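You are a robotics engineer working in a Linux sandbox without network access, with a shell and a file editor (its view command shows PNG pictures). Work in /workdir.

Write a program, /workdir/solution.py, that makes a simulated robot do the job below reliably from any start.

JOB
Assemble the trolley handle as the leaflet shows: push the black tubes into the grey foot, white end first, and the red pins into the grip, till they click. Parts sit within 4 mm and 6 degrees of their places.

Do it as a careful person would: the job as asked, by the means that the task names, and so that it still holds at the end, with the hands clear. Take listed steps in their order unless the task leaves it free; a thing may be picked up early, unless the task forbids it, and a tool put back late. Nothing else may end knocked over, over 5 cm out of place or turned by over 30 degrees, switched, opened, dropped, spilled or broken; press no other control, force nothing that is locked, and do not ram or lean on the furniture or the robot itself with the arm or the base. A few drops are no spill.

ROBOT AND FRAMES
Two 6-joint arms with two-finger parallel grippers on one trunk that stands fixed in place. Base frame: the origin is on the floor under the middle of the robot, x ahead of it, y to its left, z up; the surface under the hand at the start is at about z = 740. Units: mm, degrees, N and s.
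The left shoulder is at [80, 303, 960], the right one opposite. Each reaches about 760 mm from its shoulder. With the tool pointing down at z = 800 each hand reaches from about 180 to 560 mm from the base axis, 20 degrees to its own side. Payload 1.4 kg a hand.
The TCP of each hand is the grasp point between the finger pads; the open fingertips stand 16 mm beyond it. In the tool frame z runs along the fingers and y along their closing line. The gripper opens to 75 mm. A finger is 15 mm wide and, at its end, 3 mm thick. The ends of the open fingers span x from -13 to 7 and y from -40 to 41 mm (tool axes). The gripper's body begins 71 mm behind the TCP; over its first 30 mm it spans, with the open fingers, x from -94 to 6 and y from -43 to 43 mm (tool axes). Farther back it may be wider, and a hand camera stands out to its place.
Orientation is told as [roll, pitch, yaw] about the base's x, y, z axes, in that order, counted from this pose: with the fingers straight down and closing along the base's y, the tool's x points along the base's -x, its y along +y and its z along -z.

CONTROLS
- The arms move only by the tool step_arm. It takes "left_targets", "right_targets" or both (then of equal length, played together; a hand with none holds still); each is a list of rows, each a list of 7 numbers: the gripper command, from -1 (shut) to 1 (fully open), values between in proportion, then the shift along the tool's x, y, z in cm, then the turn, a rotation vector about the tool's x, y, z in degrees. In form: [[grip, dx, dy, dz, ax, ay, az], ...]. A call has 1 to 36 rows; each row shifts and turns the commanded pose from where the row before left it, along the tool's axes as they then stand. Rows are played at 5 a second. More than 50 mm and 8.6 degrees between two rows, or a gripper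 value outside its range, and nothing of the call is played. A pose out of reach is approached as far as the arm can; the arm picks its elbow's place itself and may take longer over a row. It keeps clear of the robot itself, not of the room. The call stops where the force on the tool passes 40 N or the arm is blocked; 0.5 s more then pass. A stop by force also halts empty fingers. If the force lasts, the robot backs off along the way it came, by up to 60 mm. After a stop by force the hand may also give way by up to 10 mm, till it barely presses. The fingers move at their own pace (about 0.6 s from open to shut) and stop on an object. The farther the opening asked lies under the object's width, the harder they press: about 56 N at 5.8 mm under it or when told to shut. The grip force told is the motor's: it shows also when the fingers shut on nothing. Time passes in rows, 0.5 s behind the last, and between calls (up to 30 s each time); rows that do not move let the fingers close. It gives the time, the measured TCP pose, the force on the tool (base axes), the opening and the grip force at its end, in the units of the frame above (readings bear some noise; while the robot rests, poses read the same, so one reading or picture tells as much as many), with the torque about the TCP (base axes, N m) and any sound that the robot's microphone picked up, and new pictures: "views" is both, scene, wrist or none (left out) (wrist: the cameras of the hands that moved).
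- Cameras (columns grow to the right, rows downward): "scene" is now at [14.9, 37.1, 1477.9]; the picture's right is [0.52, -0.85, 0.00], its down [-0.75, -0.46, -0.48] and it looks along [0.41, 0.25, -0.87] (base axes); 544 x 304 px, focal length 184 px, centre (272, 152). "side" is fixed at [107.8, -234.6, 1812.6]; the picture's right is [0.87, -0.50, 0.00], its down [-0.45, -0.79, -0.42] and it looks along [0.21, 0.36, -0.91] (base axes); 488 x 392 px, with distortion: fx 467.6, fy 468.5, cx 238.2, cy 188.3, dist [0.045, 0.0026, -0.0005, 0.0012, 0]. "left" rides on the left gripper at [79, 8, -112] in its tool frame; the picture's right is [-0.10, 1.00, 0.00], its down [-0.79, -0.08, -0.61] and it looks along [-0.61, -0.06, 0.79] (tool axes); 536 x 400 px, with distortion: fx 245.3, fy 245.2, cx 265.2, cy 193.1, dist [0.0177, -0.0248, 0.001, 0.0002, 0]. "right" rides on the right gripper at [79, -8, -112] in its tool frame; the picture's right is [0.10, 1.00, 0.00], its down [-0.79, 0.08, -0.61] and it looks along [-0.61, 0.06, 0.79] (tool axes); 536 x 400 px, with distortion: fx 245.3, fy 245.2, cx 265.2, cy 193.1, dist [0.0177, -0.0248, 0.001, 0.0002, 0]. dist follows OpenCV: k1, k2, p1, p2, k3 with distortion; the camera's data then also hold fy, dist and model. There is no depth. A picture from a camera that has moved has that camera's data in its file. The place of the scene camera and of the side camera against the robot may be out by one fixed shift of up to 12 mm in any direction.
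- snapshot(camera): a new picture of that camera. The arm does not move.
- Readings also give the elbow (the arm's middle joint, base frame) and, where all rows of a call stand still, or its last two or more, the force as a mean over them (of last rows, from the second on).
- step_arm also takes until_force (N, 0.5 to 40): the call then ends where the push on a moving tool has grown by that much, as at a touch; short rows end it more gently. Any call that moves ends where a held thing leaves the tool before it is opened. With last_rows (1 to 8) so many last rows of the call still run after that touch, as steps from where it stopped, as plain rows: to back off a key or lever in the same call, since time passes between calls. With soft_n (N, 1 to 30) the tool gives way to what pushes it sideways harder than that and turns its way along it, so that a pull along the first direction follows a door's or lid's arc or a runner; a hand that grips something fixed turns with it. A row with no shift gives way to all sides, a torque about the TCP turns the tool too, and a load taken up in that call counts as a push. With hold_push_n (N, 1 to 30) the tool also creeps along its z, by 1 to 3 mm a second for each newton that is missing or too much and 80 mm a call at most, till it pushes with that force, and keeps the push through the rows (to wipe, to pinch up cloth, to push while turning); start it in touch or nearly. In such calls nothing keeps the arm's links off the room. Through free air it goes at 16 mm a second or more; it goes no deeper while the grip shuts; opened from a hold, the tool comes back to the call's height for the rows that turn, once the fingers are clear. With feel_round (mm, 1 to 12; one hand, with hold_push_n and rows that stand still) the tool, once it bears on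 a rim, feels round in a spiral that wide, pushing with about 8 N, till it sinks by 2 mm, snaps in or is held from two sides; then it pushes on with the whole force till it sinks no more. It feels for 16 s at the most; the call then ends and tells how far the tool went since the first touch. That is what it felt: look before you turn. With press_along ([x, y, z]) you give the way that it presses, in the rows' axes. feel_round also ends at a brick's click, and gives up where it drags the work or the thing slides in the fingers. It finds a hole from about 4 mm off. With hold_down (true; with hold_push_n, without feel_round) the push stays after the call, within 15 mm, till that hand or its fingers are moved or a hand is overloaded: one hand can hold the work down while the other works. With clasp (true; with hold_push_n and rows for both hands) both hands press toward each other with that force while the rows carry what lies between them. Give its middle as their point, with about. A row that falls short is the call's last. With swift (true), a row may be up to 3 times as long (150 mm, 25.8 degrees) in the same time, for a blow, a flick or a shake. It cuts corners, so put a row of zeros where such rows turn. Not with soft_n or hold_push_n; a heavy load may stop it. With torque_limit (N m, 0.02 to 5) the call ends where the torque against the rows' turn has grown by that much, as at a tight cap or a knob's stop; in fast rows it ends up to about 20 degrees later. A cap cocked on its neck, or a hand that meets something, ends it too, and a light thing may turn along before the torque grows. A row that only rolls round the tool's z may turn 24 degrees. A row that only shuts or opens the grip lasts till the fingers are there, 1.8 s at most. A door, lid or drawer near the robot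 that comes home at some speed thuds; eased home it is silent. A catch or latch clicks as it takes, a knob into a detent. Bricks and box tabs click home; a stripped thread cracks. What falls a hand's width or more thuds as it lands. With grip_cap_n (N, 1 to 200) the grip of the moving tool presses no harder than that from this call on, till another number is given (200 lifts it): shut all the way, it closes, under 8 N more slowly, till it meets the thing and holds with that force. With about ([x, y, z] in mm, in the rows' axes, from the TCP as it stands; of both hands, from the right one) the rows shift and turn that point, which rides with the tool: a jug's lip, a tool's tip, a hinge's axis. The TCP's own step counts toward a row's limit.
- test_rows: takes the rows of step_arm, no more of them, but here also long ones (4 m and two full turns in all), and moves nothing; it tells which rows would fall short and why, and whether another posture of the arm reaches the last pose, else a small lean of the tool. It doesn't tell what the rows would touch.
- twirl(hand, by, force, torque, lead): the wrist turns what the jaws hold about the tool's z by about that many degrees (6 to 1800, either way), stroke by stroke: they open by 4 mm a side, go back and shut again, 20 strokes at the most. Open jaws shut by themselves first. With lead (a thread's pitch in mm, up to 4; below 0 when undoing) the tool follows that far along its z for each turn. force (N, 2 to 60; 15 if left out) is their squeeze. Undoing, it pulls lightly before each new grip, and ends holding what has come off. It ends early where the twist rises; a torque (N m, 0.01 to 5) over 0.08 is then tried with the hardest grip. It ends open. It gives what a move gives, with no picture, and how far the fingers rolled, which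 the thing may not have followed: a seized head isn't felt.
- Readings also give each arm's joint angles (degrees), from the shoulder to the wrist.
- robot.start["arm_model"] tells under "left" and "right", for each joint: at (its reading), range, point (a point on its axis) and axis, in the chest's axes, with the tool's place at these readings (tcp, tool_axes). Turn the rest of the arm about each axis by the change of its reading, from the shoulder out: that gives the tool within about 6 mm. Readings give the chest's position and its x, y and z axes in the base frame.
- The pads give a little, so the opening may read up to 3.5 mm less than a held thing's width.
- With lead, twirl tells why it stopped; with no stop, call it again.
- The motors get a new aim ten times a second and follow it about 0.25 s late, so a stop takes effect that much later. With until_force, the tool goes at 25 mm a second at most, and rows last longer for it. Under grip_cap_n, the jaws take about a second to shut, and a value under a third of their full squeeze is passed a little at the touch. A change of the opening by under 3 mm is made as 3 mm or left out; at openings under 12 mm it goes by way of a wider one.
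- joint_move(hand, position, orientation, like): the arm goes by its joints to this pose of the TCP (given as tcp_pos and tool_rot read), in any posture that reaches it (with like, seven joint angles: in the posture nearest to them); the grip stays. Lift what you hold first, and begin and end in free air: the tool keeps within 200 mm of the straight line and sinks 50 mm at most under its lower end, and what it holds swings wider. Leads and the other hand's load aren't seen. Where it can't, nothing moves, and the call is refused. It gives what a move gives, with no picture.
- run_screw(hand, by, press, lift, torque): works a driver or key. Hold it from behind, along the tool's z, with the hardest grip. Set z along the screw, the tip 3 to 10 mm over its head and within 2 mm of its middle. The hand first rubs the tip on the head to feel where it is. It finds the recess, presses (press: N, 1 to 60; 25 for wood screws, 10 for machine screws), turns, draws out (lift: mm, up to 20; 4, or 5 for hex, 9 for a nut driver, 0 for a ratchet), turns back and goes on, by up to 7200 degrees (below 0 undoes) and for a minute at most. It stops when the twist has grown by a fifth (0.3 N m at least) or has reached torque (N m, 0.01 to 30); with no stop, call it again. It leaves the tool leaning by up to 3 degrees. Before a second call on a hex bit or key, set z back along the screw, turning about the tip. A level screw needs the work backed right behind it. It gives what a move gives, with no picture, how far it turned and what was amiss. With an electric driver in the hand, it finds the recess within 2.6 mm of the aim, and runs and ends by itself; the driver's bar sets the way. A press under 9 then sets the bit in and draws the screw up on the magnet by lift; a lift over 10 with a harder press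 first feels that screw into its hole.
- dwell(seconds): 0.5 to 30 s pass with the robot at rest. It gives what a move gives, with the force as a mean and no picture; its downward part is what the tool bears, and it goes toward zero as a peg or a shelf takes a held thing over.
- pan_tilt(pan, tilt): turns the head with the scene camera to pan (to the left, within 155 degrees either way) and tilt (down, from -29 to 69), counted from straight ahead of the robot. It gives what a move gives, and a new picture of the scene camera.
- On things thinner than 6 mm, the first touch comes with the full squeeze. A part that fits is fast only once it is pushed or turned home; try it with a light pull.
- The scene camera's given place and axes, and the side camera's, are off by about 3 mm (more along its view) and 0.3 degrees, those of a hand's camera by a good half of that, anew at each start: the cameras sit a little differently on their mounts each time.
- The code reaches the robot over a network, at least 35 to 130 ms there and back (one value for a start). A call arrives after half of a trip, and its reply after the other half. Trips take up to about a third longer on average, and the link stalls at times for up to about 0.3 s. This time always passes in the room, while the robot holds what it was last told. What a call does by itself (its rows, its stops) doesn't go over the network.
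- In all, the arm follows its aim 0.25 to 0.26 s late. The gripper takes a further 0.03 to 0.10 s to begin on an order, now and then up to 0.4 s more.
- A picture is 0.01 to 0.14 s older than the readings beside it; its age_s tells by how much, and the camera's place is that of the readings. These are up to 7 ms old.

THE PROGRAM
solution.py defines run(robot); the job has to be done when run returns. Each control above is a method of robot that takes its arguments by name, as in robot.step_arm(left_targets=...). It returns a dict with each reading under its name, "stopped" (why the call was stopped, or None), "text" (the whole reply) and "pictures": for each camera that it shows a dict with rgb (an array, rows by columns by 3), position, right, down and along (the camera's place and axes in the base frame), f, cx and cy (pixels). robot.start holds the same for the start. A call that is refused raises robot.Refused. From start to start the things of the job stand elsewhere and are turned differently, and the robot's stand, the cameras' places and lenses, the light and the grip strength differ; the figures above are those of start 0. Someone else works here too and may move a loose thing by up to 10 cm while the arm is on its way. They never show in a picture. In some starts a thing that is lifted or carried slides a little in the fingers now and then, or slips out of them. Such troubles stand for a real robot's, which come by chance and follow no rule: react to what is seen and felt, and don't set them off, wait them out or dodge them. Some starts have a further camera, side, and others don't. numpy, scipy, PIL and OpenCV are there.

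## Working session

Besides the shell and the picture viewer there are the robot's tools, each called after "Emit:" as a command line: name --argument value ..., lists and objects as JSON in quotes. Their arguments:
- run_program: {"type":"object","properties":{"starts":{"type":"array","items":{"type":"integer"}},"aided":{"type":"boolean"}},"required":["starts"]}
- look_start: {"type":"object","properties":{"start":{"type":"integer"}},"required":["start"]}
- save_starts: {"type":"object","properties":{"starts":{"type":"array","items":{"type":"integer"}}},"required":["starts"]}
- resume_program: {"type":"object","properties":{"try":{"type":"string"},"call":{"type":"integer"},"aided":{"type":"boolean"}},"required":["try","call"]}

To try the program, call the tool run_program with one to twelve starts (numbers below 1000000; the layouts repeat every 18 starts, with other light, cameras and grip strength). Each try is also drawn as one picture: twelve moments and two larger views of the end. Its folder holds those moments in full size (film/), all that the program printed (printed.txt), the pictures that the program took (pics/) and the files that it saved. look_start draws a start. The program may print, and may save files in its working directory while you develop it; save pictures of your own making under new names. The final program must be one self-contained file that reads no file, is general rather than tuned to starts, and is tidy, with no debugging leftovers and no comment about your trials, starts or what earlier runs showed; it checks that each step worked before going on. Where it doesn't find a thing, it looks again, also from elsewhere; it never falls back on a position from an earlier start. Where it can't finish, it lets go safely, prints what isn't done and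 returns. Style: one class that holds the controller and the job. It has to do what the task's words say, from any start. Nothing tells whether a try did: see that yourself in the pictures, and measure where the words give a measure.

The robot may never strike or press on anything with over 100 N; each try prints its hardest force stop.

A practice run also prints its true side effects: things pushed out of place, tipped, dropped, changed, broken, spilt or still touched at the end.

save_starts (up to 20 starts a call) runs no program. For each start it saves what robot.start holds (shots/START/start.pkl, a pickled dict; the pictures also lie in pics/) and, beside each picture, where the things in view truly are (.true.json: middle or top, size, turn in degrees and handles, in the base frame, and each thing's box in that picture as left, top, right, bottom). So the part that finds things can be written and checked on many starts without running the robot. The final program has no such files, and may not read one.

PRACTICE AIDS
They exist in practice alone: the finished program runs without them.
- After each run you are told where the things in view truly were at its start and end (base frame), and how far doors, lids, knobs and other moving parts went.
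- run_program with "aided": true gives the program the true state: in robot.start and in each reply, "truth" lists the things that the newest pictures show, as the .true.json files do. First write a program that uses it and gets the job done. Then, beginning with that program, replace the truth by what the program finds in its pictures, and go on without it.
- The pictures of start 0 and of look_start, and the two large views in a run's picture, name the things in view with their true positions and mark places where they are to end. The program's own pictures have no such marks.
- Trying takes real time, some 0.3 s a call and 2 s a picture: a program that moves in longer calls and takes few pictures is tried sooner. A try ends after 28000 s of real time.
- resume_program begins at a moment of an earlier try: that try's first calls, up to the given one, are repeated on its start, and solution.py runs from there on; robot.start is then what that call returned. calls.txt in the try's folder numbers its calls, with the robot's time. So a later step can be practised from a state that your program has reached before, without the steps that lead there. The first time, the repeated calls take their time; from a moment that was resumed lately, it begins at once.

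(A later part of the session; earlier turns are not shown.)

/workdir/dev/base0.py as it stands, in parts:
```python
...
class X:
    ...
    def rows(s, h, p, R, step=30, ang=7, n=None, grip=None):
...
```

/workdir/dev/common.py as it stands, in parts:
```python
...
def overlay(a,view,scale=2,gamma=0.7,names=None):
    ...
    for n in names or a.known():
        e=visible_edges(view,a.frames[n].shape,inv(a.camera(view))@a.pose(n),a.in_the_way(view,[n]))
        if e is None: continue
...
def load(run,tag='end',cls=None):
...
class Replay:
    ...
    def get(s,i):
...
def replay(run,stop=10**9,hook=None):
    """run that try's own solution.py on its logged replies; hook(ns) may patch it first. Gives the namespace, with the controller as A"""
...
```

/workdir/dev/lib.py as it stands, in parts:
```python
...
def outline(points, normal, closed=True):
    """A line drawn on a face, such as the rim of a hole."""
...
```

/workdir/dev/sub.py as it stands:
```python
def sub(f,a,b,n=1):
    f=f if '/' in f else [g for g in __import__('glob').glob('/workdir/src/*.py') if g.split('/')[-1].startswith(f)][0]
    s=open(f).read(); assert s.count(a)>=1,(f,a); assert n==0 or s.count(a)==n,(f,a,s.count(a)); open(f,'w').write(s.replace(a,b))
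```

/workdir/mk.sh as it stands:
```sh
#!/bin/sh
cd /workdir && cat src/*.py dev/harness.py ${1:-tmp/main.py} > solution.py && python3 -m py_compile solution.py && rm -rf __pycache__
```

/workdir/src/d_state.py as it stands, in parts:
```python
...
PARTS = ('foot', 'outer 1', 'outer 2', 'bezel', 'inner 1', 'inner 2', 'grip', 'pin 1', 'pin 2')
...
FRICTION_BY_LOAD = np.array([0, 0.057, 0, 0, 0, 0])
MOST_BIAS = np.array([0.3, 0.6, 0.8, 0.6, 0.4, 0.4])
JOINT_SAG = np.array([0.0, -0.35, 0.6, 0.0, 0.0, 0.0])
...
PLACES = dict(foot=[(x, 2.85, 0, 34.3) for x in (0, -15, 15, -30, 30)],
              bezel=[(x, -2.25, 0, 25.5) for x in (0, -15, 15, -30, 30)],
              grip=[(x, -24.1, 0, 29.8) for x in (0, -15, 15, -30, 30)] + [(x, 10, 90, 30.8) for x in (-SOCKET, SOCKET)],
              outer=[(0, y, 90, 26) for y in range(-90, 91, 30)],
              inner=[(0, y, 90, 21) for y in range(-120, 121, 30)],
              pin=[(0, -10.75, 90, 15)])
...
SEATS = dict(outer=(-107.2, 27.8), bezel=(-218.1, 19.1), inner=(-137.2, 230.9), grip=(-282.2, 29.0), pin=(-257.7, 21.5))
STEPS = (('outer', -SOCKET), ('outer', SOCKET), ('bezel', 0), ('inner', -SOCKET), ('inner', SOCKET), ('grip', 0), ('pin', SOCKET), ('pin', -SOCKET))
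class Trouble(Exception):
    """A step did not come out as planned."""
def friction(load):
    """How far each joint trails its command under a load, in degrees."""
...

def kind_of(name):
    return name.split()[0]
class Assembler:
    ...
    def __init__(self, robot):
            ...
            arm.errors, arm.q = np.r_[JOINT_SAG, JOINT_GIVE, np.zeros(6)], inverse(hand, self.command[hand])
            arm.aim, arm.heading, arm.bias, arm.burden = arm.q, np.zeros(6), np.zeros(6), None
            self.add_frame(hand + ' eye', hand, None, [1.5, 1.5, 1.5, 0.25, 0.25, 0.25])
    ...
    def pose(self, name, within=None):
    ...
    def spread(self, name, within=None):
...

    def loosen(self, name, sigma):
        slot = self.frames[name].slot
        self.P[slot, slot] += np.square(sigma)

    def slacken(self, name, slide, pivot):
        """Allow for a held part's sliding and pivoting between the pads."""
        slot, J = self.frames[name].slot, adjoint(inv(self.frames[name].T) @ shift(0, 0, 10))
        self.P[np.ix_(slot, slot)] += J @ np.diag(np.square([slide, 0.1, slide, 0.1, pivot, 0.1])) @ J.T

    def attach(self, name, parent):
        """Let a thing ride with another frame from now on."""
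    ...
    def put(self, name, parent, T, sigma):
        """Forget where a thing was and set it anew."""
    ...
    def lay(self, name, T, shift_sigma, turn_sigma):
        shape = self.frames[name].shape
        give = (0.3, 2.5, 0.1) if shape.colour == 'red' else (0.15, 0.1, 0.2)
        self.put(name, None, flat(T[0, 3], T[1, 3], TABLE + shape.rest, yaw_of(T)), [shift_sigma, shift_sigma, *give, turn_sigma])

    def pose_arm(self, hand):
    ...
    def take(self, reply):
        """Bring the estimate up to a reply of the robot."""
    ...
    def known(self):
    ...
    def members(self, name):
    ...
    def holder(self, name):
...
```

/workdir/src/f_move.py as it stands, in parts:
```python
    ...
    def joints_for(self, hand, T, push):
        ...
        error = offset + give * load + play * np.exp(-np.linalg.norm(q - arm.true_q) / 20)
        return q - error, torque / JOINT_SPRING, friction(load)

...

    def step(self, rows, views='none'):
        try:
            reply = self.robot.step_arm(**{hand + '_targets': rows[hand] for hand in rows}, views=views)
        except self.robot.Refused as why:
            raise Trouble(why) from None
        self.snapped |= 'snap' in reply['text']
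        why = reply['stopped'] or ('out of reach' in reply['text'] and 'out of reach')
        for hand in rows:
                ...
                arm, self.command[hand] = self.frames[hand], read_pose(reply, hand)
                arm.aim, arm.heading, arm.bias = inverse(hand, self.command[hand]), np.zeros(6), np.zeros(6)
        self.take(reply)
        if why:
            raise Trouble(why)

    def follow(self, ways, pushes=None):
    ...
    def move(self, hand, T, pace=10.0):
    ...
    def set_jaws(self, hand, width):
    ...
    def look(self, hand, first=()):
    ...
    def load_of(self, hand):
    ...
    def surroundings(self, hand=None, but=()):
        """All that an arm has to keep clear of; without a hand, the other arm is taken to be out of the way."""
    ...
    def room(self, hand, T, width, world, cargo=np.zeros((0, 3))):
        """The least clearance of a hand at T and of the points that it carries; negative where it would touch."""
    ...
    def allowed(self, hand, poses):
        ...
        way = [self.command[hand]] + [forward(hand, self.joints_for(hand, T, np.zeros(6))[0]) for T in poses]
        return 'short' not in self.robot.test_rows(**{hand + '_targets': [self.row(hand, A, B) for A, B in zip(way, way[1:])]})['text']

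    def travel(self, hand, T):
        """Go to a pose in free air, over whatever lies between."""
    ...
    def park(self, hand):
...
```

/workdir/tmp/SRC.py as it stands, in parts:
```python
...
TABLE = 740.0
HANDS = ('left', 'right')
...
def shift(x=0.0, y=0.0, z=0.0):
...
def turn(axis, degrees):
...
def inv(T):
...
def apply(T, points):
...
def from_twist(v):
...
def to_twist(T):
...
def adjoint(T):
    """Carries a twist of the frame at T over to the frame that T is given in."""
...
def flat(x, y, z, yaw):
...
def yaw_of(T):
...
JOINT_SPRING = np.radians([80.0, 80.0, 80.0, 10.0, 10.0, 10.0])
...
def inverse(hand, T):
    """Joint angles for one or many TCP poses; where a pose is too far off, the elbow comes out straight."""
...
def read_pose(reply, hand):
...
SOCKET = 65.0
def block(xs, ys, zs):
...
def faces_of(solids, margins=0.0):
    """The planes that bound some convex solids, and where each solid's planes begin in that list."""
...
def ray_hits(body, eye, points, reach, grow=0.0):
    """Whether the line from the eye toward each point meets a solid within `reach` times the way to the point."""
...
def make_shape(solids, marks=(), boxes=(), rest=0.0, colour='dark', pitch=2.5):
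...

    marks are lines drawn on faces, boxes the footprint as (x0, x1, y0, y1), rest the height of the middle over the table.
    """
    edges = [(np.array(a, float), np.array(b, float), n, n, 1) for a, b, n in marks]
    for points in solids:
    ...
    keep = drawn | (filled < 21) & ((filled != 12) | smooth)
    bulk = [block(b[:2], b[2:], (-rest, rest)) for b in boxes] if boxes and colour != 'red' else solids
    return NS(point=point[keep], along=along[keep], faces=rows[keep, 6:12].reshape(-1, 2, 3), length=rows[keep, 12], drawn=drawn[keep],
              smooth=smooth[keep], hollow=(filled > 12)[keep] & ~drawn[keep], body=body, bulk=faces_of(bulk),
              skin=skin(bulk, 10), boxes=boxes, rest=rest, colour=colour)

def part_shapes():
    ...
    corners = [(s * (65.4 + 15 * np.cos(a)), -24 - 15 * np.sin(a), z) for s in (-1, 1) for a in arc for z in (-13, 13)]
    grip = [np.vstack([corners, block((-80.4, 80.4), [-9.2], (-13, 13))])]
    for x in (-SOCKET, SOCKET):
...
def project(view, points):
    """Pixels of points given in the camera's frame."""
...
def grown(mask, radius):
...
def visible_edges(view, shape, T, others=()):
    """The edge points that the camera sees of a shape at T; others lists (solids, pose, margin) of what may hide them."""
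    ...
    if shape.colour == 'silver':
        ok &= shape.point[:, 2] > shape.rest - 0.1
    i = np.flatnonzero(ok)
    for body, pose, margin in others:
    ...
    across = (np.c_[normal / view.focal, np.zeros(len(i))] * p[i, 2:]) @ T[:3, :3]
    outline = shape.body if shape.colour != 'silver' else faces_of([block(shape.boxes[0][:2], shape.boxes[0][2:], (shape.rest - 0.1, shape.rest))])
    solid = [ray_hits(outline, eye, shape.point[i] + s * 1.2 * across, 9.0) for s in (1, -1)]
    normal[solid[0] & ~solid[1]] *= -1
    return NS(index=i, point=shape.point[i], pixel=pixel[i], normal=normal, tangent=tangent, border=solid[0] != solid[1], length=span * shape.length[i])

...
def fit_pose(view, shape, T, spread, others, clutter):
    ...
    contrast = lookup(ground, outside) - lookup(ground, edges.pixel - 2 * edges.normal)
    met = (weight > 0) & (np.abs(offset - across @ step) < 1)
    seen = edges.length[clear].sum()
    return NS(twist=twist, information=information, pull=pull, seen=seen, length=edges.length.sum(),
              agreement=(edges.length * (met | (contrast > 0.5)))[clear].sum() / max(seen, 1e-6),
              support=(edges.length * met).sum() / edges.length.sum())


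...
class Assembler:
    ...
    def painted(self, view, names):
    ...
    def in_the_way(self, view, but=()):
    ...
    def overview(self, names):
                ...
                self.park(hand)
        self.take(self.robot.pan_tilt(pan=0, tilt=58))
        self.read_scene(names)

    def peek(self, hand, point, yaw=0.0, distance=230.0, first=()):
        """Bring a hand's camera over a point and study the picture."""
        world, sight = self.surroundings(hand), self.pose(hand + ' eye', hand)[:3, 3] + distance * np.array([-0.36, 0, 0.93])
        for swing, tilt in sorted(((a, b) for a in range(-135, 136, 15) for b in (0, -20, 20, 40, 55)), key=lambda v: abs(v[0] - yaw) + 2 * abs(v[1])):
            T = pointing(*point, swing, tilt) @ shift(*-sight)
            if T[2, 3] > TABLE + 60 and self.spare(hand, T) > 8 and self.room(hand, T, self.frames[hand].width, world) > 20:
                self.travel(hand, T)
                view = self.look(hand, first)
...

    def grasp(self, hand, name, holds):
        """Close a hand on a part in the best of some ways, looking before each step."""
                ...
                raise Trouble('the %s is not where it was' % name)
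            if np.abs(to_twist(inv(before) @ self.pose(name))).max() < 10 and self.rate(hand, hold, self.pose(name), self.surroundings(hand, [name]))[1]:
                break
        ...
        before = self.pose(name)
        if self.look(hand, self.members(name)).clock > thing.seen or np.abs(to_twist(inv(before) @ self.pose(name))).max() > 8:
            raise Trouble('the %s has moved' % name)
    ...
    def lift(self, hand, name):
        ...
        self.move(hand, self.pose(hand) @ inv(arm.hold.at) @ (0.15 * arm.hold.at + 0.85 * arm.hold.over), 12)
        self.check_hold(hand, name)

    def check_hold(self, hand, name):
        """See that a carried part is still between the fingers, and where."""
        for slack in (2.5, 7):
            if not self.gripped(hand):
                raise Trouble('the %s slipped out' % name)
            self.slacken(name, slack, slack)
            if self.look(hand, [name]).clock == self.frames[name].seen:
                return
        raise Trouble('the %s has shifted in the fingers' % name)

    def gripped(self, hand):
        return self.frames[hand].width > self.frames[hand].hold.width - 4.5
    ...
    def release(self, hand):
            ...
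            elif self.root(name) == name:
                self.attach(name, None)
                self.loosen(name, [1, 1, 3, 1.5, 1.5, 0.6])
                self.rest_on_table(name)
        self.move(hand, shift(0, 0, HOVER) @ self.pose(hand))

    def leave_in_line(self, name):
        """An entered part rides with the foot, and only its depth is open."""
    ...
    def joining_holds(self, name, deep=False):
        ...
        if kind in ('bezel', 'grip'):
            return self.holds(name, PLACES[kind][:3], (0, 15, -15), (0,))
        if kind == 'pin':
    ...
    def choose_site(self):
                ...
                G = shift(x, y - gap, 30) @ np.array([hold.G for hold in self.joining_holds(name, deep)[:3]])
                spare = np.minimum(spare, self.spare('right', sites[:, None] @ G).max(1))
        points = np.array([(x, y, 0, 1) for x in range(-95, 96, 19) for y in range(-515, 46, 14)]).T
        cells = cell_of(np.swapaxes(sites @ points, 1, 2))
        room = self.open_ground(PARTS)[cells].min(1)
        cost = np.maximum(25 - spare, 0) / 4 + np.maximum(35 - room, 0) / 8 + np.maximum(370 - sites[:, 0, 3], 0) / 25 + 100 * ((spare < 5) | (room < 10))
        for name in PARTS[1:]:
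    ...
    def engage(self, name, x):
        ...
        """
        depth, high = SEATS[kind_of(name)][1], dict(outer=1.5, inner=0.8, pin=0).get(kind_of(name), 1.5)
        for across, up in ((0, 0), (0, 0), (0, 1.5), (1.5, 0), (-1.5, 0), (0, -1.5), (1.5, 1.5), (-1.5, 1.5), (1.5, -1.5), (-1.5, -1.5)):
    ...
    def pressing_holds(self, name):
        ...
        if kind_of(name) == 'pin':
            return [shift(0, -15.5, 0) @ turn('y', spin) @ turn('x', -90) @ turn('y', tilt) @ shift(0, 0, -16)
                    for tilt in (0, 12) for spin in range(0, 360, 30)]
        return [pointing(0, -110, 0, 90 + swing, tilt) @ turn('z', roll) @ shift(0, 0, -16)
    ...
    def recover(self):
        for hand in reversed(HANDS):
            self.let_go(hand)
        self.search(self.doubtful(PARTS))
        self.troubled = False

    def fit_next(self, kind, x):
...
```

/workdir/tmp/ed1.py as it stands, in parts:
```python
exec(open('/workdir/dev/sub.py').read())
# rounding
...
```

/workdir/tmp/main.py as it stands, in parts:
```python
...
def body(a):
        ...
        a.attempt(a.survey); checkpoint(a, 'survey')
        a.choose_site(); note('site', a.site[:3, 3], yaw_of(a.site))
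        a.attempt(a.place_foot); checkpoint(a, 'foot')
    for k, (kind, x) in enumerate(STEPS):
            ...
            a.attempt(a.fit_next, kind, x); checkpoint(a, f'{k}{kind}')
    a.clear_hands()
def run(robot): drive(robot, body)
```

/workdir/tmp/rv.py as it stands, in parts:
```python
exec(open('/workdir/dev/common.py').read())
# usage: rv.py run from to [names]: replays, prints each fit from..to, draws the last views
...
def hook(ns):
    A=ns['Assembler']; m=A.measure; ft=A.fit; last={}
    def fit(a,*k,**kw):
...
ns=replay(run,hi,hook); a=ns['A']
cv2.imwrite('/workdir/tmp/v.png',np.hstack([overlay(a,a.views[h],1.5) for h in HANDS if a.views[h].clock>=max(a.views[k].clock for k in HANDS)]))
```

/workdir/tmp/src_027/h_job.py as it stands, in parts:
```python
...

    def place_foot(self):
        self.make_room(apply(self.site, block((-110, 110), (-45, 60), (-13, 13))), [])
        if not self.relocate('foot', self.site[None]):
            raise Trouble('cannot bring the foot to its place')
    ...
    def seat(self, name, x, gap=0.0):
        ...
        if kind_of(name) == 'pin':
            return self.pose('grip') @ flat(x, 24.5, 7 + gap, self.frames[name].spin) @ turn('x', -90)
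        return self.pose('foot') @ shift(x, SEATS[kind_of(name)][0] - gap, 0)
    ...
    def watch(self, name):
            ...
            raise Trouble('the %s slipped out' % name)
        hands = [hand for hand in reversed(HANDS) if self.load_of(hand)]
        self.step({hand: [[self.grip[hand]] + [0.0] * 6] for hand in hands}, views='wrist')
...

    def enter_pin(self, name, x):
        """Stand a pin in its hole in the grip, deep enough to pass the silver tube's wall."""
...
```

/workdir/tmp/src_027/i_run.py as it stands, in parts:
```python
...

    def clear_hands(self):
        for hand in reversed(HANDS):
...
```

```bash
cd /workdir && cat > tmp/ed2.py <<'E'
exec(open('/workdir/dev/sub.py').read())
sub('d_',"MOST_BIAS =","DROOP_BY_LOAD = np.array([0, 0.014, 0, 0, 0, 0])\nMOST_BIAS =")
sub('f_',"return q - error, torque / JOINT_SPRING, friction(load)","return q - error, torque / JOINT_SPRING - DROOP_BY_LOAD * load, friction(load)")
# resync
sub('f_',"""                arm.aim, arm.heading, arm.bias = inverse(hand, self.command[hand]), np.zeros(6), np.zeros(6)
        self.take(reply)
        if why:
            raise Trouble(why)
""","""                arm.aim, arm.heading, arm.bias, arm.adrift = inverse(hand, self.command[hand]), np.zeros(6), np.zeros(6), True
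        self.take(reply)
        if why:
            raise Trouble(why)

    def set_command(self, hand):
        \"\"\"After a stop the commanded pose is known only roughly; a joint move on the spot sets it anew.\"\"\"
        here = self.reply
        self.frames[hand].adrift = False
        reply = self.call('joint_move', hand=hand, position=here[hand + '_tcp_pos'], orientation=here[hand + '_tool_rot'], like=here[hand + '_joint angles'])
        self.command[hand] = read_pose(here, hand)
        self.take(reply)
""")
sub('f_',"""        try:
            reply = self.robot.step_arm(**{hand + '_targets': rows[hand] for hand in rows}, views=views)
        except self.robot.Refused as why:
            raise Trouble(why) from None
""","""        reply = self.call('step_arm', **{hand + '_targets': rows[hand] for hand in rows}, views=views)
""")
sub('f_',"""    def step(self, rows, views='none'):""","""    def call(self, control, **arguments):
        try:
            return getattr(self.robot, control)(**arguments)
        except self.robot.Refused as why:
            raise Trouble(why) from None

    def step(self, rows, views='none'):""")
sub('f_',"self.robot.test_rows(**{","self.call('test_rows', **{")
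sub('g_',"self.robot.pan_tilt(pan=0, tilt=58)","self.call('pan_tilt', pan=0, tilt=58)")
sub('d_',"arm.aim, arm.heading, arm.bias, arm.burden = arm.q, np.zeros(6), np.zeros(6), None","arm.aim, arm.heading, arm.bias, arm.burden, arm.adrift = arm.q, np.zeros(6), np.zeros(6), None, False")
sub('i_',"""            self.let_go(hand)
        self.search(""","""            self.let_go(hand)
            if self.frames[hand].adrift:
                self.set_command(hand)
        self.search(""")
# button
sub('b_',"""    grip = [np.vstack([corners, block((-80.4, 80.4), [-9.2], (-13, 13))])]""","""    grip = [np.vstack([corners, block((-80.4, 80.4), [-9.2], (-13, 13))]), block((-17, 17), (-42, -39), (-7, 7))]""")
sub('d_',"grip=[(x, -24.1, 0, 29.8) for x in (0, -15, 15, -30, 30)] + ","grip=[(0, -25.6, 0, 32.8)] + ")
sub('h_',"self.holds(name, PLACES[kind][:3], (0, 15, -15), (0,))","self.holds(name, [place for place in PLACES[kind] if abs(place[0]) < 20], (0, 15, -15), (0,))")
# silver ends
sub('c_',"        ok &= shape.point[:, 2] > shape.rest - 0.1\n","        ok &= (shape.point[:, 2] > shape.rest - 0.1) | (np.abs(shape.point[:, 1]) > shape.boxes[0][3] - 0.1)\n")
sub('c_',"""    outline = shape.body if shape.colour != 'silver' else faces_of([block(shape.boxes[0][:2], shape.boxes[0][2:], (shape.rest - 0.1, shape.rest))])
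    solid = [ray_hits(outline, eye,""","""    solid = [ray_hits(shape.outline, eye,""")
sub('b_',"""    bulk = [block(b[:2], b[2:], (-rest, rest)) for b in boxes] if boxes and colour != 'red' else solids
""","""    bulk = [block(b[:2], b[2:], (-rest, rest)) for b in boxes] if boxes and colour != 'red' else solids
    xs, ys = boxes[0][:2], boxes[0][2:]
    top_and_ends = [block(xs, ys, (rest - 0.1, rest))] + [block(xs, (y, y - 0.1 * np.sign(y)), (-rest, rest)) for y in ys]
""")
sub('b_',"body=body, bulk=faces_of(bulk),\n              skin","body=body, bulk=faces_of(bulk),\n              outline=faces_of(top_and_ends) if colour == 'silver' else body, skin")
sub('b_',"""rest the height of the middle over the table.
""","""rest the height of the middle over the table.
    The flanks of a silver part mirror the mat, so only its top and its ends make its outline.
""")
# loosen about a point; pins' two ways to lie
sub('d_',"""    def loosen(self, name, sigma):
        slot = self.frames[name].slot
        self.P[slot, slot] += np.square(sigma)
""","""    def loosen(self, name, sigma, about=np.eye(4)):
        slot, J = self.frames[name].slot, adjoint(about)
        self.P[np.ix_(slot, slot)] += J @ np.diag(np.square(sigma)) @ J.T
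""")
sub('d_',"""        slot, J = self.frames[name].slot, adjoint(inv(self.frames[name].T) @ shift(0, 0, 10))
        self.P[np.ix_(slot, slot)] += J @ np.diag(np.square([slide, 0.1, slide, 0.1, pivot, 0.1])) @ J.T
""","""        self.loosen(name, [slide, 0.1, slide, 0.1, pivot, 0.1], inv(self.frames[name].T) @ shift(0, 0, 10))
""")
sub('d_',"""        shape = self.frames[name].shape
        give = (0.3, 2.5, 0.1) if shape.colour == 'red' else (0.15, 0.1, 0.2)
        self.put(name, None, flat(T[0, 3], T[1, 3], TABLE + shape.rest, yaw_of(T)), [shift_sigma, shift_sigma, *give, turn_sigma])
""","""        \"\"\"Set a thing on the table. A pin may lie on its head alone or tipped onto its nose.\"\"\"
        T = flat(T[0, 3], T[1, 3], TABLE + self.frames[name].shape.rest, yaw_of(T))
        self.put(name, None, T, [shift_sigma, shift_sigma, 0.15, 0.1, 0.2, turn_sigma])
        if kind_of(name) == 'pin':
            self.loosen(name, [0, 0, 0.2, 7, 0, 0], shift(0, -9, 0))
""")
sub('g_',"""                self.attach(name, None)
                self.loosen(name, [1, 1, 3, 1.5, 1.5, 0.6])
                self.rest_on_table(name)
""","""                self.attach(name, None)
                self.loosen(name, [1, 1, 3, 1.5, 1.5, 0.6])
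                self.rest_on_table(name)
                if kind_of(name) == 'pin':
                    self.lay(name, self.pose(name), 4, 20)
""")
sub('g_',"np.abs(to_twist(inv(before) @ self.pose(name))).max() < 10 and","self.change(name, before) < 10 and")
sub('g_',"np.abs(to_twist(inv(before) @ self.pose(name))).max() > 8:","self.change(name, before) > 8:")
sub('g_',"""    def grasp(self, hand, name, holds):""","""    def change(self, name, before):
        \"\"\"The farthest that any point of a thing has gone since it was thought to be at a pose.\"\"\"
        points = self.frames[name].shape.skin
        return np.linalg.norm(apply(self.pose(name), points) - apply(before, points), axis=1).max()

    def grasp(self, hand, name, holds):""")
# check_hold that tells
sub('g_',"""        self.check_hold(hand, name)

    def check_hold(self, hand, name):
        \"\"\"See that a carried part is still between the fingers, and where.\"\"\"
        for slack in (2.5, 7):
            if not self.gripped(hand):
                raise Trouble('the %s slipped out' % name)
            self.slacken(name, slack, slack)
            if self.look(hand, [name]).clock == self.frames[name].seen:
                return
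        raise Trouble('the %s has shifted in the fingers' % name)
""","""        self.check_hold(hand, name)

    def check_hold(self, hand, name, insist=True):
        \"\"\"See that a carried part is still between the fingers, and where.\"\"\"
        for slack in (2.5, 7):
            if not self.gripped(hand):
                raise Trouble('the %s slipped out' % name)
            self.slacken(name, slack, slack)
            if self.look(hand, [name]).clock == self.frames[name].seen:
                return
        if insist:
            raise Trouble('the %s has shifted in the fingers' % name)
""")
sub('g_',"""        self.check_hold(hand, name)
        self.move(hand, self.tool_for(hand, name, shift(0, 0, 6) @ T))""","""        self.check_hold(hand, name, insist=False)
        self.move(hand, self.tool_for(hand, name, shift(0, 0, 6) @ T))""")
sub('h_',"dict(outer=1.5, inner=0.8, pin=0).get(kind_of(name), 1.5)","dict(outer=1.5, inner=0.8, pin=0).get(kind_of(name), 3)")
E
python3 tmp/ed2.py && ./mk.sh && grep -n "review inner" -A1 runs/027_start[235]/notes.txt | cut -c1-220 | head -30; grep -n "has moved" -B6 runs/027_start3/notes.txt | cut -c1-200
```

```text
runs/027_start2/notes.txt:112:review inner 1 5.0
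runs/027_start2/notes.txt-113-     true [ -64.5 -137.8    0. ] yaw -4.0 -4.0 z [746.0, 759.0] [740.0, 766.0] est [ -65.2 -142.2   -0. ] sd [0.27, 0.65, 0.3, 0.15, 0.3, 0.14]
--
runs/027_start2/notes.txt:118:review inner 1 4.1
runs/027_start2/notes.txt-119-     true [ -64.5 -137.8    0. ] yaw -4.0 -4.0 z [746.0, 759.0] [740.0, 766.0] est [ -65.1 -141.3   -0. ] sd [0.26, 0.59, 0.3, 0.15, 0.3, 0.13]
--
runs/027_start2/notes.txt:128:review inner 1 3.7
runs/027_start2/notes.txt-129-     true [ -65.6 -136.9    0. ] yaw -4.0 -4.0 z [746.0, 759.0] [740.0, 766.0] est [ -64.9 -140.9   -0. ] sd [0.27, 0.65, 0.3, 0.15, 0.3, 0.13]
--
runs/027_start2/notes.txt:134:review inner 1 3.5
runs/027_start2/notes.txt-135-     true [ -65.6 -136.9    0. ] yaw -4.0 -4.0 z [746.0, 759.0] [740.0, 766.0] est [ -64.9 -140.7   -0. ] sd [0.25, 0.59, 0.3, 0.15, 0.3, 0.13]
--
runs/027_start2/notes.txt:144:review inner 1 3.0
runs/027_start2/notes.txt-145-     true [ -65.6 -136.9    0. ] yaw -4.0 -4.0 z [746.0, 759.0] [740.0, 766.0] est [ -65.  -140.2   -0. ] sd [0.27, 0.66, 0.3, 0.15, 0.3, 0.13]
--
runs/027_start2/notes.txt:150:review inner 1 3.4
runs/027_start2/notes.txt-151-     true [ -65.6 -136.9    0. ] yaw -4.0 -4.0 z [746.0, 759.0] [740.0, 766.0] est [ -65.  -140.6   -0. ] sd [0.25, 0.61, 0.3, 0.15, 0.3, 0.13]
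--
runs/027_start2/notes.txt:160:review inner 1 2.6
runs/027_start2/notes.txt-161-     true [ -65.6 -136.9    0. ] yaw -4.0 -4.0 z [746.0, 759.0] [740.0, 766.0] est [ -65.  -139.8   -0. ] sd [0.27, 0.68, 0.3, 0.15, 0.3, 0.13]
--
runs/027_start2/notes.txt:166:review inner 1 2.7
runs/027_start2/notes.txt-167-     true [ -65.6 -136.9    0. ] yaw -4.0 -4.0 z [746.0, 759.0] [740.0, 766.0] est [ -65.  -139.9   -0. ] sd [0.25, 0.64, 0.3, 0.15, 0.3, 0.13]
--
runs/027_start2/notes.txt:176:review inner 1 4.2
runs/027_start2/notes.txt-177-     true [ -65.6 -136.9    0. ] yaw -4.0 -4.0 z [746.0, 759.0] [740.0, 766.0] est [ -65.2 -141.4   -0.1] sd [0.27, 0.61, 0.3, 0.15, 0.3, 0.13]
--
runs/027_start2/notes.txt:182:review inner 1 4.4
runs/027_start2/notes.txt-183-     true [ -65.6 -136.9    0. ] yaw -4.0 -4.0 z [746.0, 759.0] [740.0, 766.0] est [ -65.1 -141.6   -0. ] sd [0.25, 0.63, 0.29, 0.15, 0.3, 0.13]
--
306-[992 1392s] release right
307-[996 1398s] release left
308-[999 1403s] search
309-[999 1403s] join grip 0
310-[999 1403s] fetch grip
311-[1001 1406s] grasp right grip
312:PRINT Trouble: the grip has moved
313-[1010 1416s] recover
314-[1010 1416s] release right
315-[1012 1420s] search
316-[1016 1424s] join grip 0
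317-[1016 1424s] fetch grip
318-[1016 1424s] grasp right grip
319:PRINT Trouble: the grip has moved
```

```bash
cd /workdir && cat > tmp/x2.py <<'E'
exec(open('/workdir/dev/common.py').read())
NEW=part_shapes(); ims=[]
def hook(ns):
    A=ns['Assembler']; m=A.measure; rv=A.review; flag={}
    def review(a,name):
        flag['n']=name; r=rv(a,name); flag.clear(); return r
    def g(a,view,name):
        if flag.get('n')==name and kind_of(name)=='inner':
            eye=view.hand+' eye'; spread=2*a.spread(name,eye)+np.diag(np.square([0.1,0.1,0.1,0.03,0.03,0.03]))
            clutter=grown(a.painted(view,[o for o in a.known() if o!=name]),2); T=a.pose(name,eye)
            old=a.fit(view,name); new=fit_pose(view,NEW['inner'],T,spread,a.in_the_way(view,[name]),clutter)
            y=a.pose(name,'foot')[1,3]
            print(ns['R'].n,name,'prior %.1f old %.1f (%.2f) new %.1f (%.2f)'%(y,y+old.twist[1],old.agreement,y+new.twist[1],new.agreement))
            if len(ims)<3:
                e=visible_edges(view,NEW['inner'],T@from_twist(new.twist)); s=5
                im=cv2.resize(view.rgb[...,::-1].astype(np.uint8),None,fx=s,fy=s,interpolation=cv2.INTER_CUBIC)
                for u,b in zip(e.pixel,e.border): cv2.circle(im,tuple((((u+0.5)*s-0.5)*8).astype(int)),8,(0,255,255) if b else (0,160,0),-1,cv2.LINE_AA,3)
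                c=(project(view,apply(T,(0,-125,0)))*s).astype(int); ims.append(np.pad(im,((200,200),(200,200),(0,0)))[c[1]:c[1]+400,c[0]:c[0]+400][::-1,::-1])
        return m(a,view,name)
    A.measure=g; A.review=review; ns['print']=lambda *a:None
replay('027_start2',520,hook)
cv2.imwrite('/workdir/tmp/v.png',np.hstack(ims))
E
python3 tmp/x2.py; python3 tmp/rv.py 027_start3 1001 1010 grip; cp tmp/v.png tmp/v2.png; python3 tmp/x2.py >/dev/null
```

```text
418 inner 1 prior -139.9 old -142.4 (0.99) new -139.4 (1.00)
421 inner 1 prior -142.3 old -141.4 (1.00) new -139.1 (1.00)
453 inner 1 prior -140.1 old -140.9 (0.95) new -138.0 (0.98)
456 inner 1 prior -140.9 old -140.6 (0.96) new -137.7 (1.00)
483 inner 1 prior -139.2 old -140.2 (0.96) new -137.5 (1.00)
486 inner 1 prior -140.3 old -140.6 (1.00) new -137.5 (0.99)
513 inner 1 prior -138.4 old -139.8 (1.00) new -137.0 (0.99)
516 inner 1 prior -139.9 old -140.0 (0.98) new -137.1 (1.00)
1004 right grip True tw [ 0.9  0.7 -0.5 -0.1 -0.2  0.1] seen 937 len 1328 agr 1.00 sup 0.87 rel [  -4.5 -366.7    0. ]
1010 right grip False tw [-0.4 -0.3  0.5  0.   0.3  0.3] seen 938 len 1306 agr 0.79 sup 0.78 rel [  -4.  -366.8   -0.2]
1010 right grip False tw [-0.4  0.4  0.2 -0.  -0.1 -0.8] seen 935 len 1300 agr 0.78 sup 0.73 rel [  -3.9 -367.4   -0.2]
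1010 right grip False tw [-0.5 -7.1  0.5  0.   0.1 -4.7] seen 936 len 1303 agr 0.79 sup 0.77 rel [  -4.5 -360.    -0.2]Traceback (most recent call last):
  File "/workdir/tmp/rv.py", line 14, in <module>
    cv2.imwrite('/workdir/tmp/v.png',np.hstack([overlay(a,a.views[h],1.5) for h in HANDS if a.views[h].clock>=max(a.views[k].clock for k in HANDS)]))
                                                ~~~~~~~^^^^^^^^^^^^^^^^^^
  File "<string>", line 37, in overlay
  File "/workdir/tmp/SRC.py", line 469, in visible_edges
    solid = [ray_hits(shape.outline, eye, shape.point[i] + s * 1.2 * across, 9.0) for s in (1, -1)]
                      ^^^^^^^^^^^^^
AttributeError: 'types.SimpleNamespace' object has no attribute 'outline'
```

```bash
cd /workdir && python3 - <<'E'
s=open('/workdir/dev/common.py').read()
s=s.replace("e=visible_edges(view,a.frames[n].shape,inv","sh=a.frames[n].shape; sh.outline=getattr(sh,'outline',sh.body)\n        e=visible_edges(view,sh,inv")
open('/workdir/dev/common.py','w').write(s)
E
python3 tmp/rv.py 027_start3 1001 1010 grip >/dev/null
```

```text
(no output)
```

View /workdir/tmp/v.png

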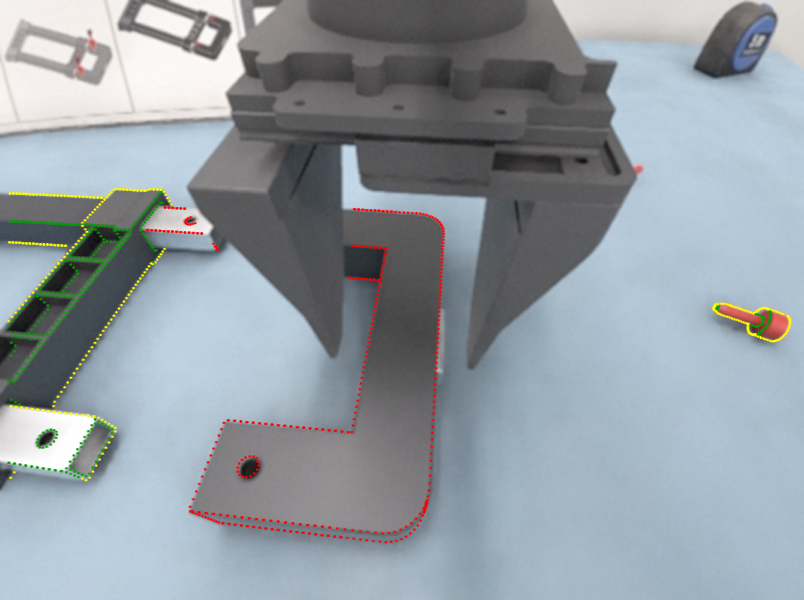

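```bash
cd /workdir && cat > tmp/x3.py <<'E'
exec(open('/workdir/dev/common.py').read())
def hook(ns): ns['print']=lambda *a:None
ns=replay('027_start3',1010,hook); a=ns['A']; v=a.views['right']
im=overlay(a,v,4,0.9,['grip']); raw=overlay(a,v,4,0.9,['block'])
ns=replay('027_start3',1004,hook); a=ns['A']; v=a.views['right']; im2=overlay(a,v,4,0.9,['grip'])
cv2.imwrite('/workdir/tmp/v.png',np.vstack([np.hstack([raw[1050:1500,450:1250],im[1050:1500,450:1250]]),np.hstack([raw[500:1050,700:1500],im2[550:1100,550:1350]])]))
E
python3 tmp/x3.py
```

```text
(no output)
```

View /workdir/tmp/v.png

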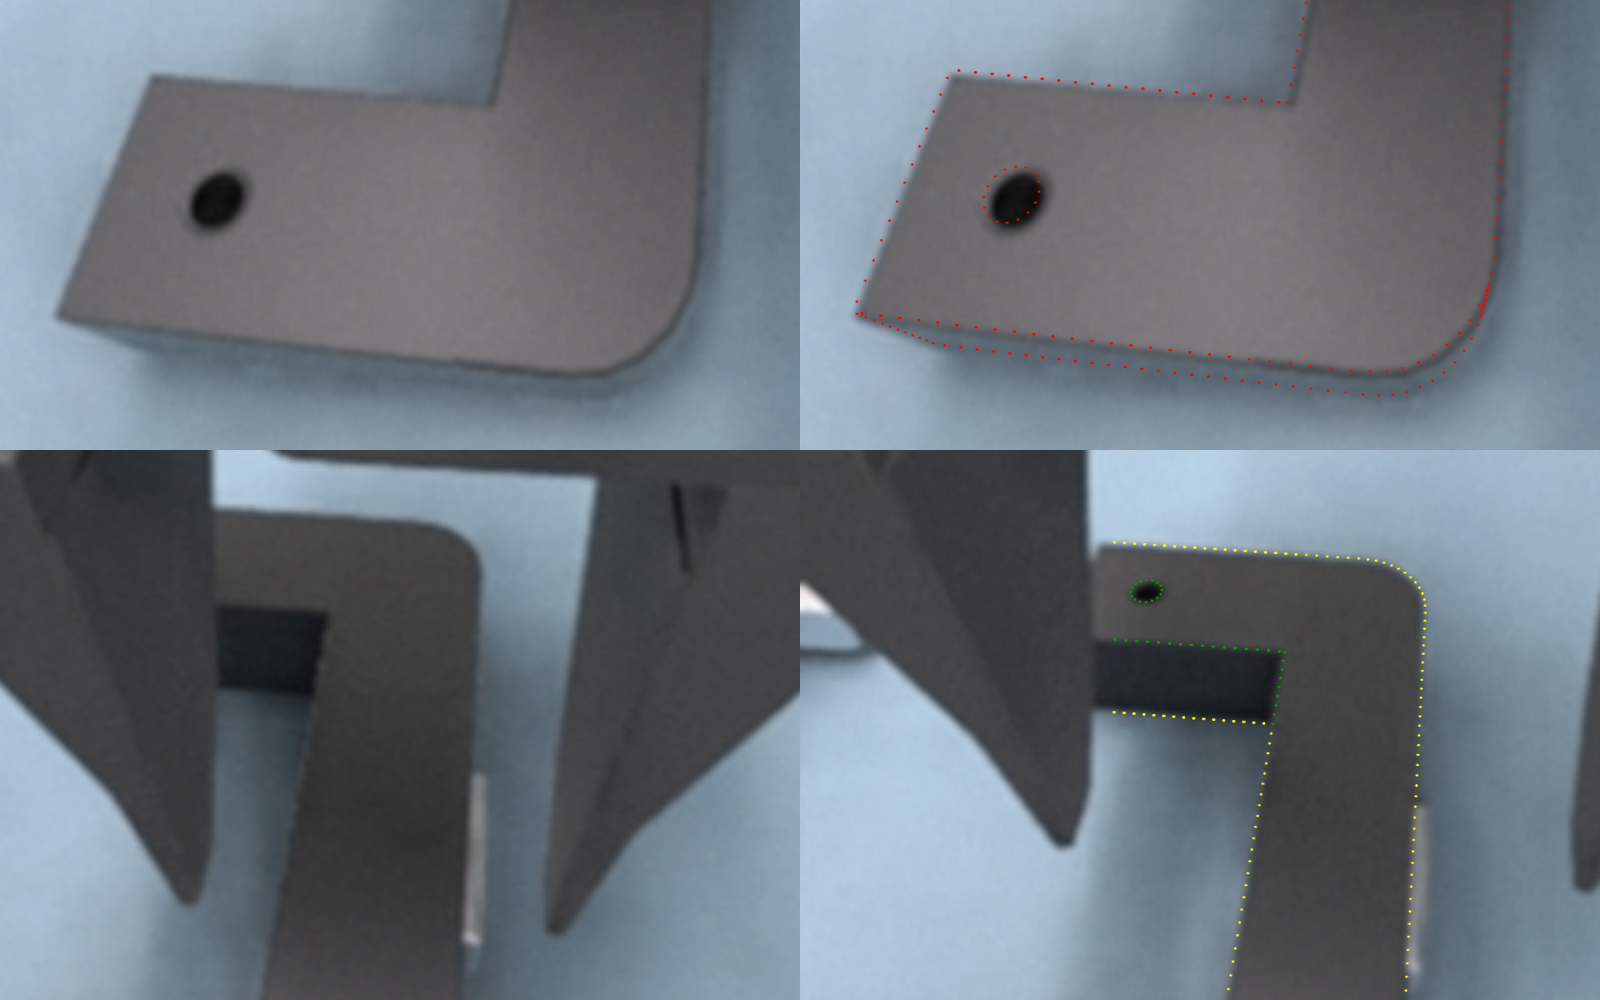

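```bash
cd /workdir && cat > tmp/ed3.py <<'E'
exec(open('/workdir/dev/sub.py').read())
sub('c_',"border=solid[0] != solid[1], length=span * shape.length[i])","border=solid[0] != solid[1], length=span * shape.length[i],\n              grazing=(facing[i].max(1) < 0.25) & ~shape.smooth[i])")
sub('c_',"""    met = (weight > 0) & (np.abs(offset - across @ step) < 1)
    seen = edges.length[clear].sum()
    return NS(twist=twist, information=information, pull=pull, seen=seen, length=edges.length.sum(),
              agreement=(edges.length * (met | (contrast > 0.5)))[clear].sum() / max(seen, 1e-6),
""","""    met = (weight > 0) & (np.abs(offset - across @ step) < 1)
    shown = met | (contrast > 0.5)
    seen = (edges.length * np.where(edges.grazing & ~shown, 0.3, 1))[clear].sum()
    return NS(twist=twist, information=information, pull=pull, seen=seen, length=edges.length.sum(),
              agreement=edges.length[clear & shown].sum() / max(seen, 1e-6),
""")
sub('h_',"""                spare = np.minimum(spare, self.spare('right', sites[:, None] @ G).max(1))
""","""                spare = np.minimum(spare, self.spare('right', sites[:, None] @ G).max(1))
        for x, hold in product((-SOCKET, SOCKET), self.joining_holds('pin 1')):
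            G = np.array([flat(x, SEATS['pin'][0], 45, spin) @ turn('x', -90) @ hold.G for spin in range(0, 360, 30)])
            spare = np.minimum(spare, self.spare('right', sites[:, None] @ G).max(1))
""")
sub('h_',"""            return [shift(0, -15.5, 0) @ turn('y', spin) @ turn('x', -90) @ turn('y', tilt) @ shift(0, 0, -16)
                    for tilt in (0, 12) for spin in range(0, 360, 30)]""","""            return [shift(0, -15.5, 0) @ turn('y', spin) @ turn('x', -90) @ turn('y', -tilt) @ shift(-5 * (tilt > 0), 0, -16)
                    for tilt in (0, 12, 22, 32) for spin in range(0, 360, 30)]""")
E
python3 tmp/ed3.py; cat dev/mock.py; cat > tmp/x4.py <<'E'
exec(open('/workdir/dev/common.py').read())
a=load('027_start3','end'); a.shapes=part_shapes()
name,x='pin 1',65
w=a.surroundings('right',[name])
for k,G in enumerate(a.pressing_holds(name)):
    T=a.pose(name)@G; print(k//12,k%12,'z',T[:3,2].round(2),'x',T[:3,0].round(2),'spare %.0f room %.1f'%(a.spare('right',T),a.room('right',a.seat(name,x)@G,0,w))) if a.spare('right',T)>-8 else 0
for h in a.joining_holds(name):
    print('hold',h.G[:3,3],h.G[:3,2])
    for x in (65,-65):
      o=''
      for a.frames[name].spin in range(0,360,15):
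        tools=[a.seat(name,x,g)@h.G for g in (8,30,55)]; sp=a.spare('right',np.array(tools)).min()
        if sp>0: o+=' | %s %.0f %.0f'%(tools[0][:2,2].round(1),sp,min(a.room('right',T,13,w) for T in tools))
      print(x,o)
E
python3 tmp/x4.py
```

```text
exec(open('/workdir/dev/common.py').read())
class Mock(Assembler):
    """kinematic stand-in: commands are reached at once, everything is seen."""
    def boot(s):
        s.robot=NS(n=0); s.tests=0
        for h in HANDS:
            if not hasattr(s.frames[h],'burden'): s.frames[h].burden=None
        return s
    def follow(s,ways,pushes=None):
        s.robot.n+=1
        for h,p in ways.items():
            arm=s.frames[h]; sp=s.spare(h,np.array(p)).min()
            if sp<-3: note('!! spare',h,sp.round(1))
            arm.q=arm.aim=s.joints_for(h,p[-1],np.zeros(6))[0]; arm.load=own_weight(h,joint_frames(h,arm.q)); arm.errors[12:]=0; s.pose_arm(h); s.command[h]=forward(h,arm.q)
            arm.width=(s.grip[h]+1)*37.5 if s.grip[h]>-1 else arm.width
    def settle(s,*a,**k): pass
    def set_jaws(s,h,w):
        s.grip[h]=w/37.5-1; s.frames[h].width=w if w>0 else getattr(s,'next_width',0)
    def best_hold(s,*a):
        h=super().best_hold(*a)
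        if h: s.next_width=h.width
        return h
    def look(s,h,first=()):
        s.robot.n+=1; s.reply['clock']+=1
        for n in s.known(): s.frames[n].seen=s.reply['clock']
        return NS(clock=s.reply['clock'])
    def allowed(s,h,poses):
        s.tests+=1; plate=faces_of([BASE_PLATE])
        for T in poses:
            F=joint_frames(h,s.true_joints(h,T))
            if distance_to(plate,apply(F[3],s.arm_skin[1][1])).min()<27 or distance_to(plate,apply(F[6],s.arm_skin[5][1])).min()<20 or s.spare(h,T)<-5: return False
        return True
2 0 z [ 0.4  0.1 -0.9] x [-0.9 -0.1 -0.4] spare 18 room 9.1
2 10 z [ 0.1  0.3 -0.9] x [-0.4 -0.8 -0.4] spare 12 room 9.1
2 11 z [ 0.3  0.2 -0.9] x [-0.7 -0.6 -0.4] spare 21 room 9.1
3 0 z [ 0.5  0.1 -0.8] x [-0.8 -0.1 -0.5] spare 44 room 9.0
3 1 z [ 0.5 -0.2 -0.8] x [-0.8  0.3 -0.5] spare 24 room 9.0
3 9 z [-0.1  0.5 -0.8] x [ 0.1 -0.8 -0.5] spare 4 room 9.0
3 10 z [ 0.2  0.5 -0.8] x [-0.3 -0.8 -0.5] spare 39 room 9.0
3 11 z [ 0.4  0.3 -0.8] x [-0.7 -0.5 -0.5] spare 48 room 9.0
hold [ -0.  -19.1   7.5] [ 0.   0.7 -0.7]
65  | [ 0.6 -0.4] 8 1 | [-0.1  0.7] 10 5
-65  | [ 0.5 -0.5] 11 5 | [ 0.6 -0.4] 25 5 | [ 0.6 -0.2] 4 5 | [-0.1  0.7] 10 5 | [-0.3  0.6] 29 5 | [-0.4  0.5] 4 1
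hold [ -0.  -17.    8.9] [ 0.   0.6 -0.8]
65  | [ 0.7 -0.4] 29 -2 | [ 0.8 -0.3] 37 -1 | [ 0.8 -0. ] 48 -3 | [0.8 0.2] 61 -5 | [0.7 0.4] 57 -5 | [0.6 0.5] 58 5 | [0.5 0.7] 56 5 | [0.3 0.8] 43 5 | [0.1 0.8] 33 5 | [-0.2  0.8] 12 5
-65  | [ 0.5 -0.6] 1 5 | [ 0.7 -0.4] 25 5 | [ 0.8 -0.3] 30 5 | [ 0.8 -0. ] 39 5 | [0.8 0.2] 42 5 | [0.7 0.4] 37 5 | [0.6 0.5] 36 5 | [0.5 0.7] 38 5 | [0.3 0.8] 44 5 | [0.1 0.8] 37 5 | [-0.2  0.8] 30 5 | [-0.4  0.7] 18 5
```

```bash
cd /workdir && cat > tmp/ed4.py <<'E'
exec(open('/workdir/dev/sub.py').read())
s=open('/workdir/src/h_job.py').read()
i=s.index("    def enter_pin(self"); 
s=s[:i]+'''    def best_spin(self, name, x, G):
        """How a pin held at G is best turned about its axis on its way into a hole: a rating, negative if no turn will do, and the turn."""
        world, ways = self.surroundings(None, [name]), [(-1, 0)]
        for spin in range(0, 360, 10):
            tools = self.pose('grip') @ np.array([pin_seat(x, gap, spin) for gap in (7, 30, 55)]) @ G
            spare = self.spare('right', tools).min()
            if spare > 3:
                room = min(self.room('right', T, 13, world) for T in tools)
                ways.append((min(spare, 30) / 5 + min(room, 8) - 100 * (room < 2), spin))
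        return max(ways)

    def enter_pin(self, name, x):
        """Stand a pin in its hole in the grip, deep enough to pass the silver tube's wall. The left camera watches its tip."""
        thing, T, holds = self.frames[name], self.pose(name), self.joining_holds(name)
        for hold in holds:
            hold.cost = 14 - self.best_spin(name, x, hold.G)[0]
        self.fetch(name, [hold for hold in holds if hold.cost < 14], flat(T[0, 3], T[1, 3], 0, -70))
        rating, thing.spin = self.best_spin(name, x, self.pose('right', name))
        if rating < 0:
            raise Trouble('no way to stand the %s in its hole' % name)
        self.travel('right', self.tool_for('right', name, self.seat(name, x, 55)))
        self.check_hold('right', name)
        self.move('right', self.tool_for('right', name, self.seat(name, x, 32)), 6)
        self.set_jaws('left', 0)
        self.loosen(name, [0.3, 0.3, 0.3, 2, 0, 2], shift(0, -10, 0))
        for distance in (190, 230, 280):
            if self.peek('left', self.seat(name, x, 5)[:3, 3], -40, distance, self.members('foot') + [name], 40, 35):
                break
        self.engage(name, x)
        self.slide(name, x, 5)

    def join(self, name, x):
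        """Put a part in its place and see that it is home."""
        thing, kind = self.frames[name], kind_of(name)
        latches, slack = kind in ('outer', 'pin'), 4 if kind == 'inner' else 2.5
        if thing.line is None:
            (self.enter_pin if kind == 'pin' else self.enter)(name, x)
            if x != 0:
                self.release('right')
        elif self.review(name) < slack and (thing.home or not latches):
            return
        if kind == 'pin':
            self.park('left')
            return self.snap_home(name, x)
        self.steady(x)
        if latches:
            self.snap_home(name, x)
        else:
            if self.holder(name) != 'right':
                self.grasp('right', name, self.joining_holds(name, True))
                self.slide(name, x, 8)
            self.push_home(name, x)
            self.release('right')
        self.release('left')
        if not latches and self.review(name) > slack:
            raise Trouble('the %s is not home' % name)
'''
open('/workdir/src/h_job.py','w').write(s)
sub('h_',"return self.pose('grip') @ flat(x, 24.5, 7 + gap, self.frames[name].spin) @ turn('x', -90)","return self.pose('grip') @ pin_seat(x, gap, self.frames[name].spin)")
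sub('h_',"np.array([flat(x, SEATS['pin'][0], 45, spin) @ turn('x', -90) @ hold.G for spin in range(0, 360, 30)])","shift(0, SEATS['grip'][0], 0) @ np.array([pin_seat(x, 35, spin) for spin in range(0, 360, 15)]) @ hold.G")
sub('h_',"""        for x, hold in product((-SOCKET, SOCKET), self.joining_holds('pin 1')):
""","""        for x, hold in product((-SOCKET, SOCKET), self.joining_holds('pin 1')[-1:]):
""")
sub('h_',"hands = [hand for hand in reversed(HANDS) if self.load_of(hand)]","hands = HANDS[::-1]")
sub('d_',"def kind_of(name):","""def pin_seat(x, gap, spin):
    \"\"\"A pin that stands in the grip's frame, a gap over its place.\"\"\"
    return flat(x, 24.5, 7 + gap, spin) @ turn('x', -90)


def kind_of(name):""")
sub('g_',"def peek(self, hand, point, yaw=0.0, distance=230.0, first=()):","def peek(self, hand, point, yaw=0.0, distance=230.0, first=(), lean=0.0, margin=20.0):")
sub('g_',"key=lambda v: abs(v[0] - yaw) + 2 * abs(v[1])):","key=lambda v: abs(v[0] - yaw) + 2 * abs(v[1] - lean)):")
sub('g_',"self.frames[hand].width, world) > 20:\n                self.travel","self.frames[hand].width, world) > margin:\n                self.travel")
s=open('/workdir/src/i_run.py').read()
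s=s[:s.index("    def clear_hands")]+'''    def inspect(self):
        """See that the parts fitted last have not undone the others."""
        for name in ('bezel', 'grip', 'pin 1', 'pin 2'):
            self.snapped = False
            self.join(name, self.frames[name].line)

    def clear_hands(self):
        for hand in reversed(HANDS):
            self.let_go(hand)
            self.park(hand)

    def assemble(self):
        try:
            self.attempt(self.survey)
            self.attempt(self.place_foot)
            for kind, x in STEPS:
                self.attempt(self.fit_next, kind, x)
            self.attempt(self.inspect)
        except Trouble:
            print('Not done: %s not seen to be home.' % (', '.join(name for name in PARTS[1:] if not self.frames[name].home) or 'all is fitted, but'))
        try:
            self.attempt(self.clear_hands)
        except Trouble:
            print('Not done: the hands could not be parked.')
'''
open('/workdir/src/i_run.py','w').write(s)
sub('h_',"""    def place_foot(self):
""","""    def place_foot(self):
        self.choose_site()
""")
open('/workdir/tmp/main.py','w').write(open('/workdir/tmp/main.py').read().replace("a.choose_site(); note('site', a.site[:3, 3], yaw_of(a.site))\n        a.attempt(a.place_foot); checkpoint(a, 'foot')","a.attempt(a.place_foot); note('site', a.site[:3, 3], yaw_of(a.site)); checkpoint(a, 'foot')").replace("    a.clear_hands()","    a.attempt(a.inspect); checkpoint(a, 'inspect'); a.attempt(a.clear_hands); print('DONE')"))
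E
python3 tmp/ed4.py && ./mk.sh && cat > tmp/x5.py <<'E'
exec(open('/workdir/dev/common.py').read())
a=load('027_start3','survey'); t=time.time(); a.choose_site(); print(time.time()-t,a.site[:3,3],yaw_of(a.site))
a=load('027_start3','5grip')
for h in a.joining_holds('pin 1'):
    for x in (65,-65): t=time.time(); print(a.best_spin('pin 1',x,h.G),time.time()-t)
E
python3 tmp/x5.py
```

```text
0.45042991638183594 [495. 240. 753.] -5.0
(np.float64(6.250626082166636), 190) 0.012397050857543945
(np.float64(10.070106453045852), 210) 0.023488521575927734
(np.float64(9.8734130859375), 160) 0.04550766944885254
(np.float64(9.8734130859375), 190) 0.054875850677490234
```

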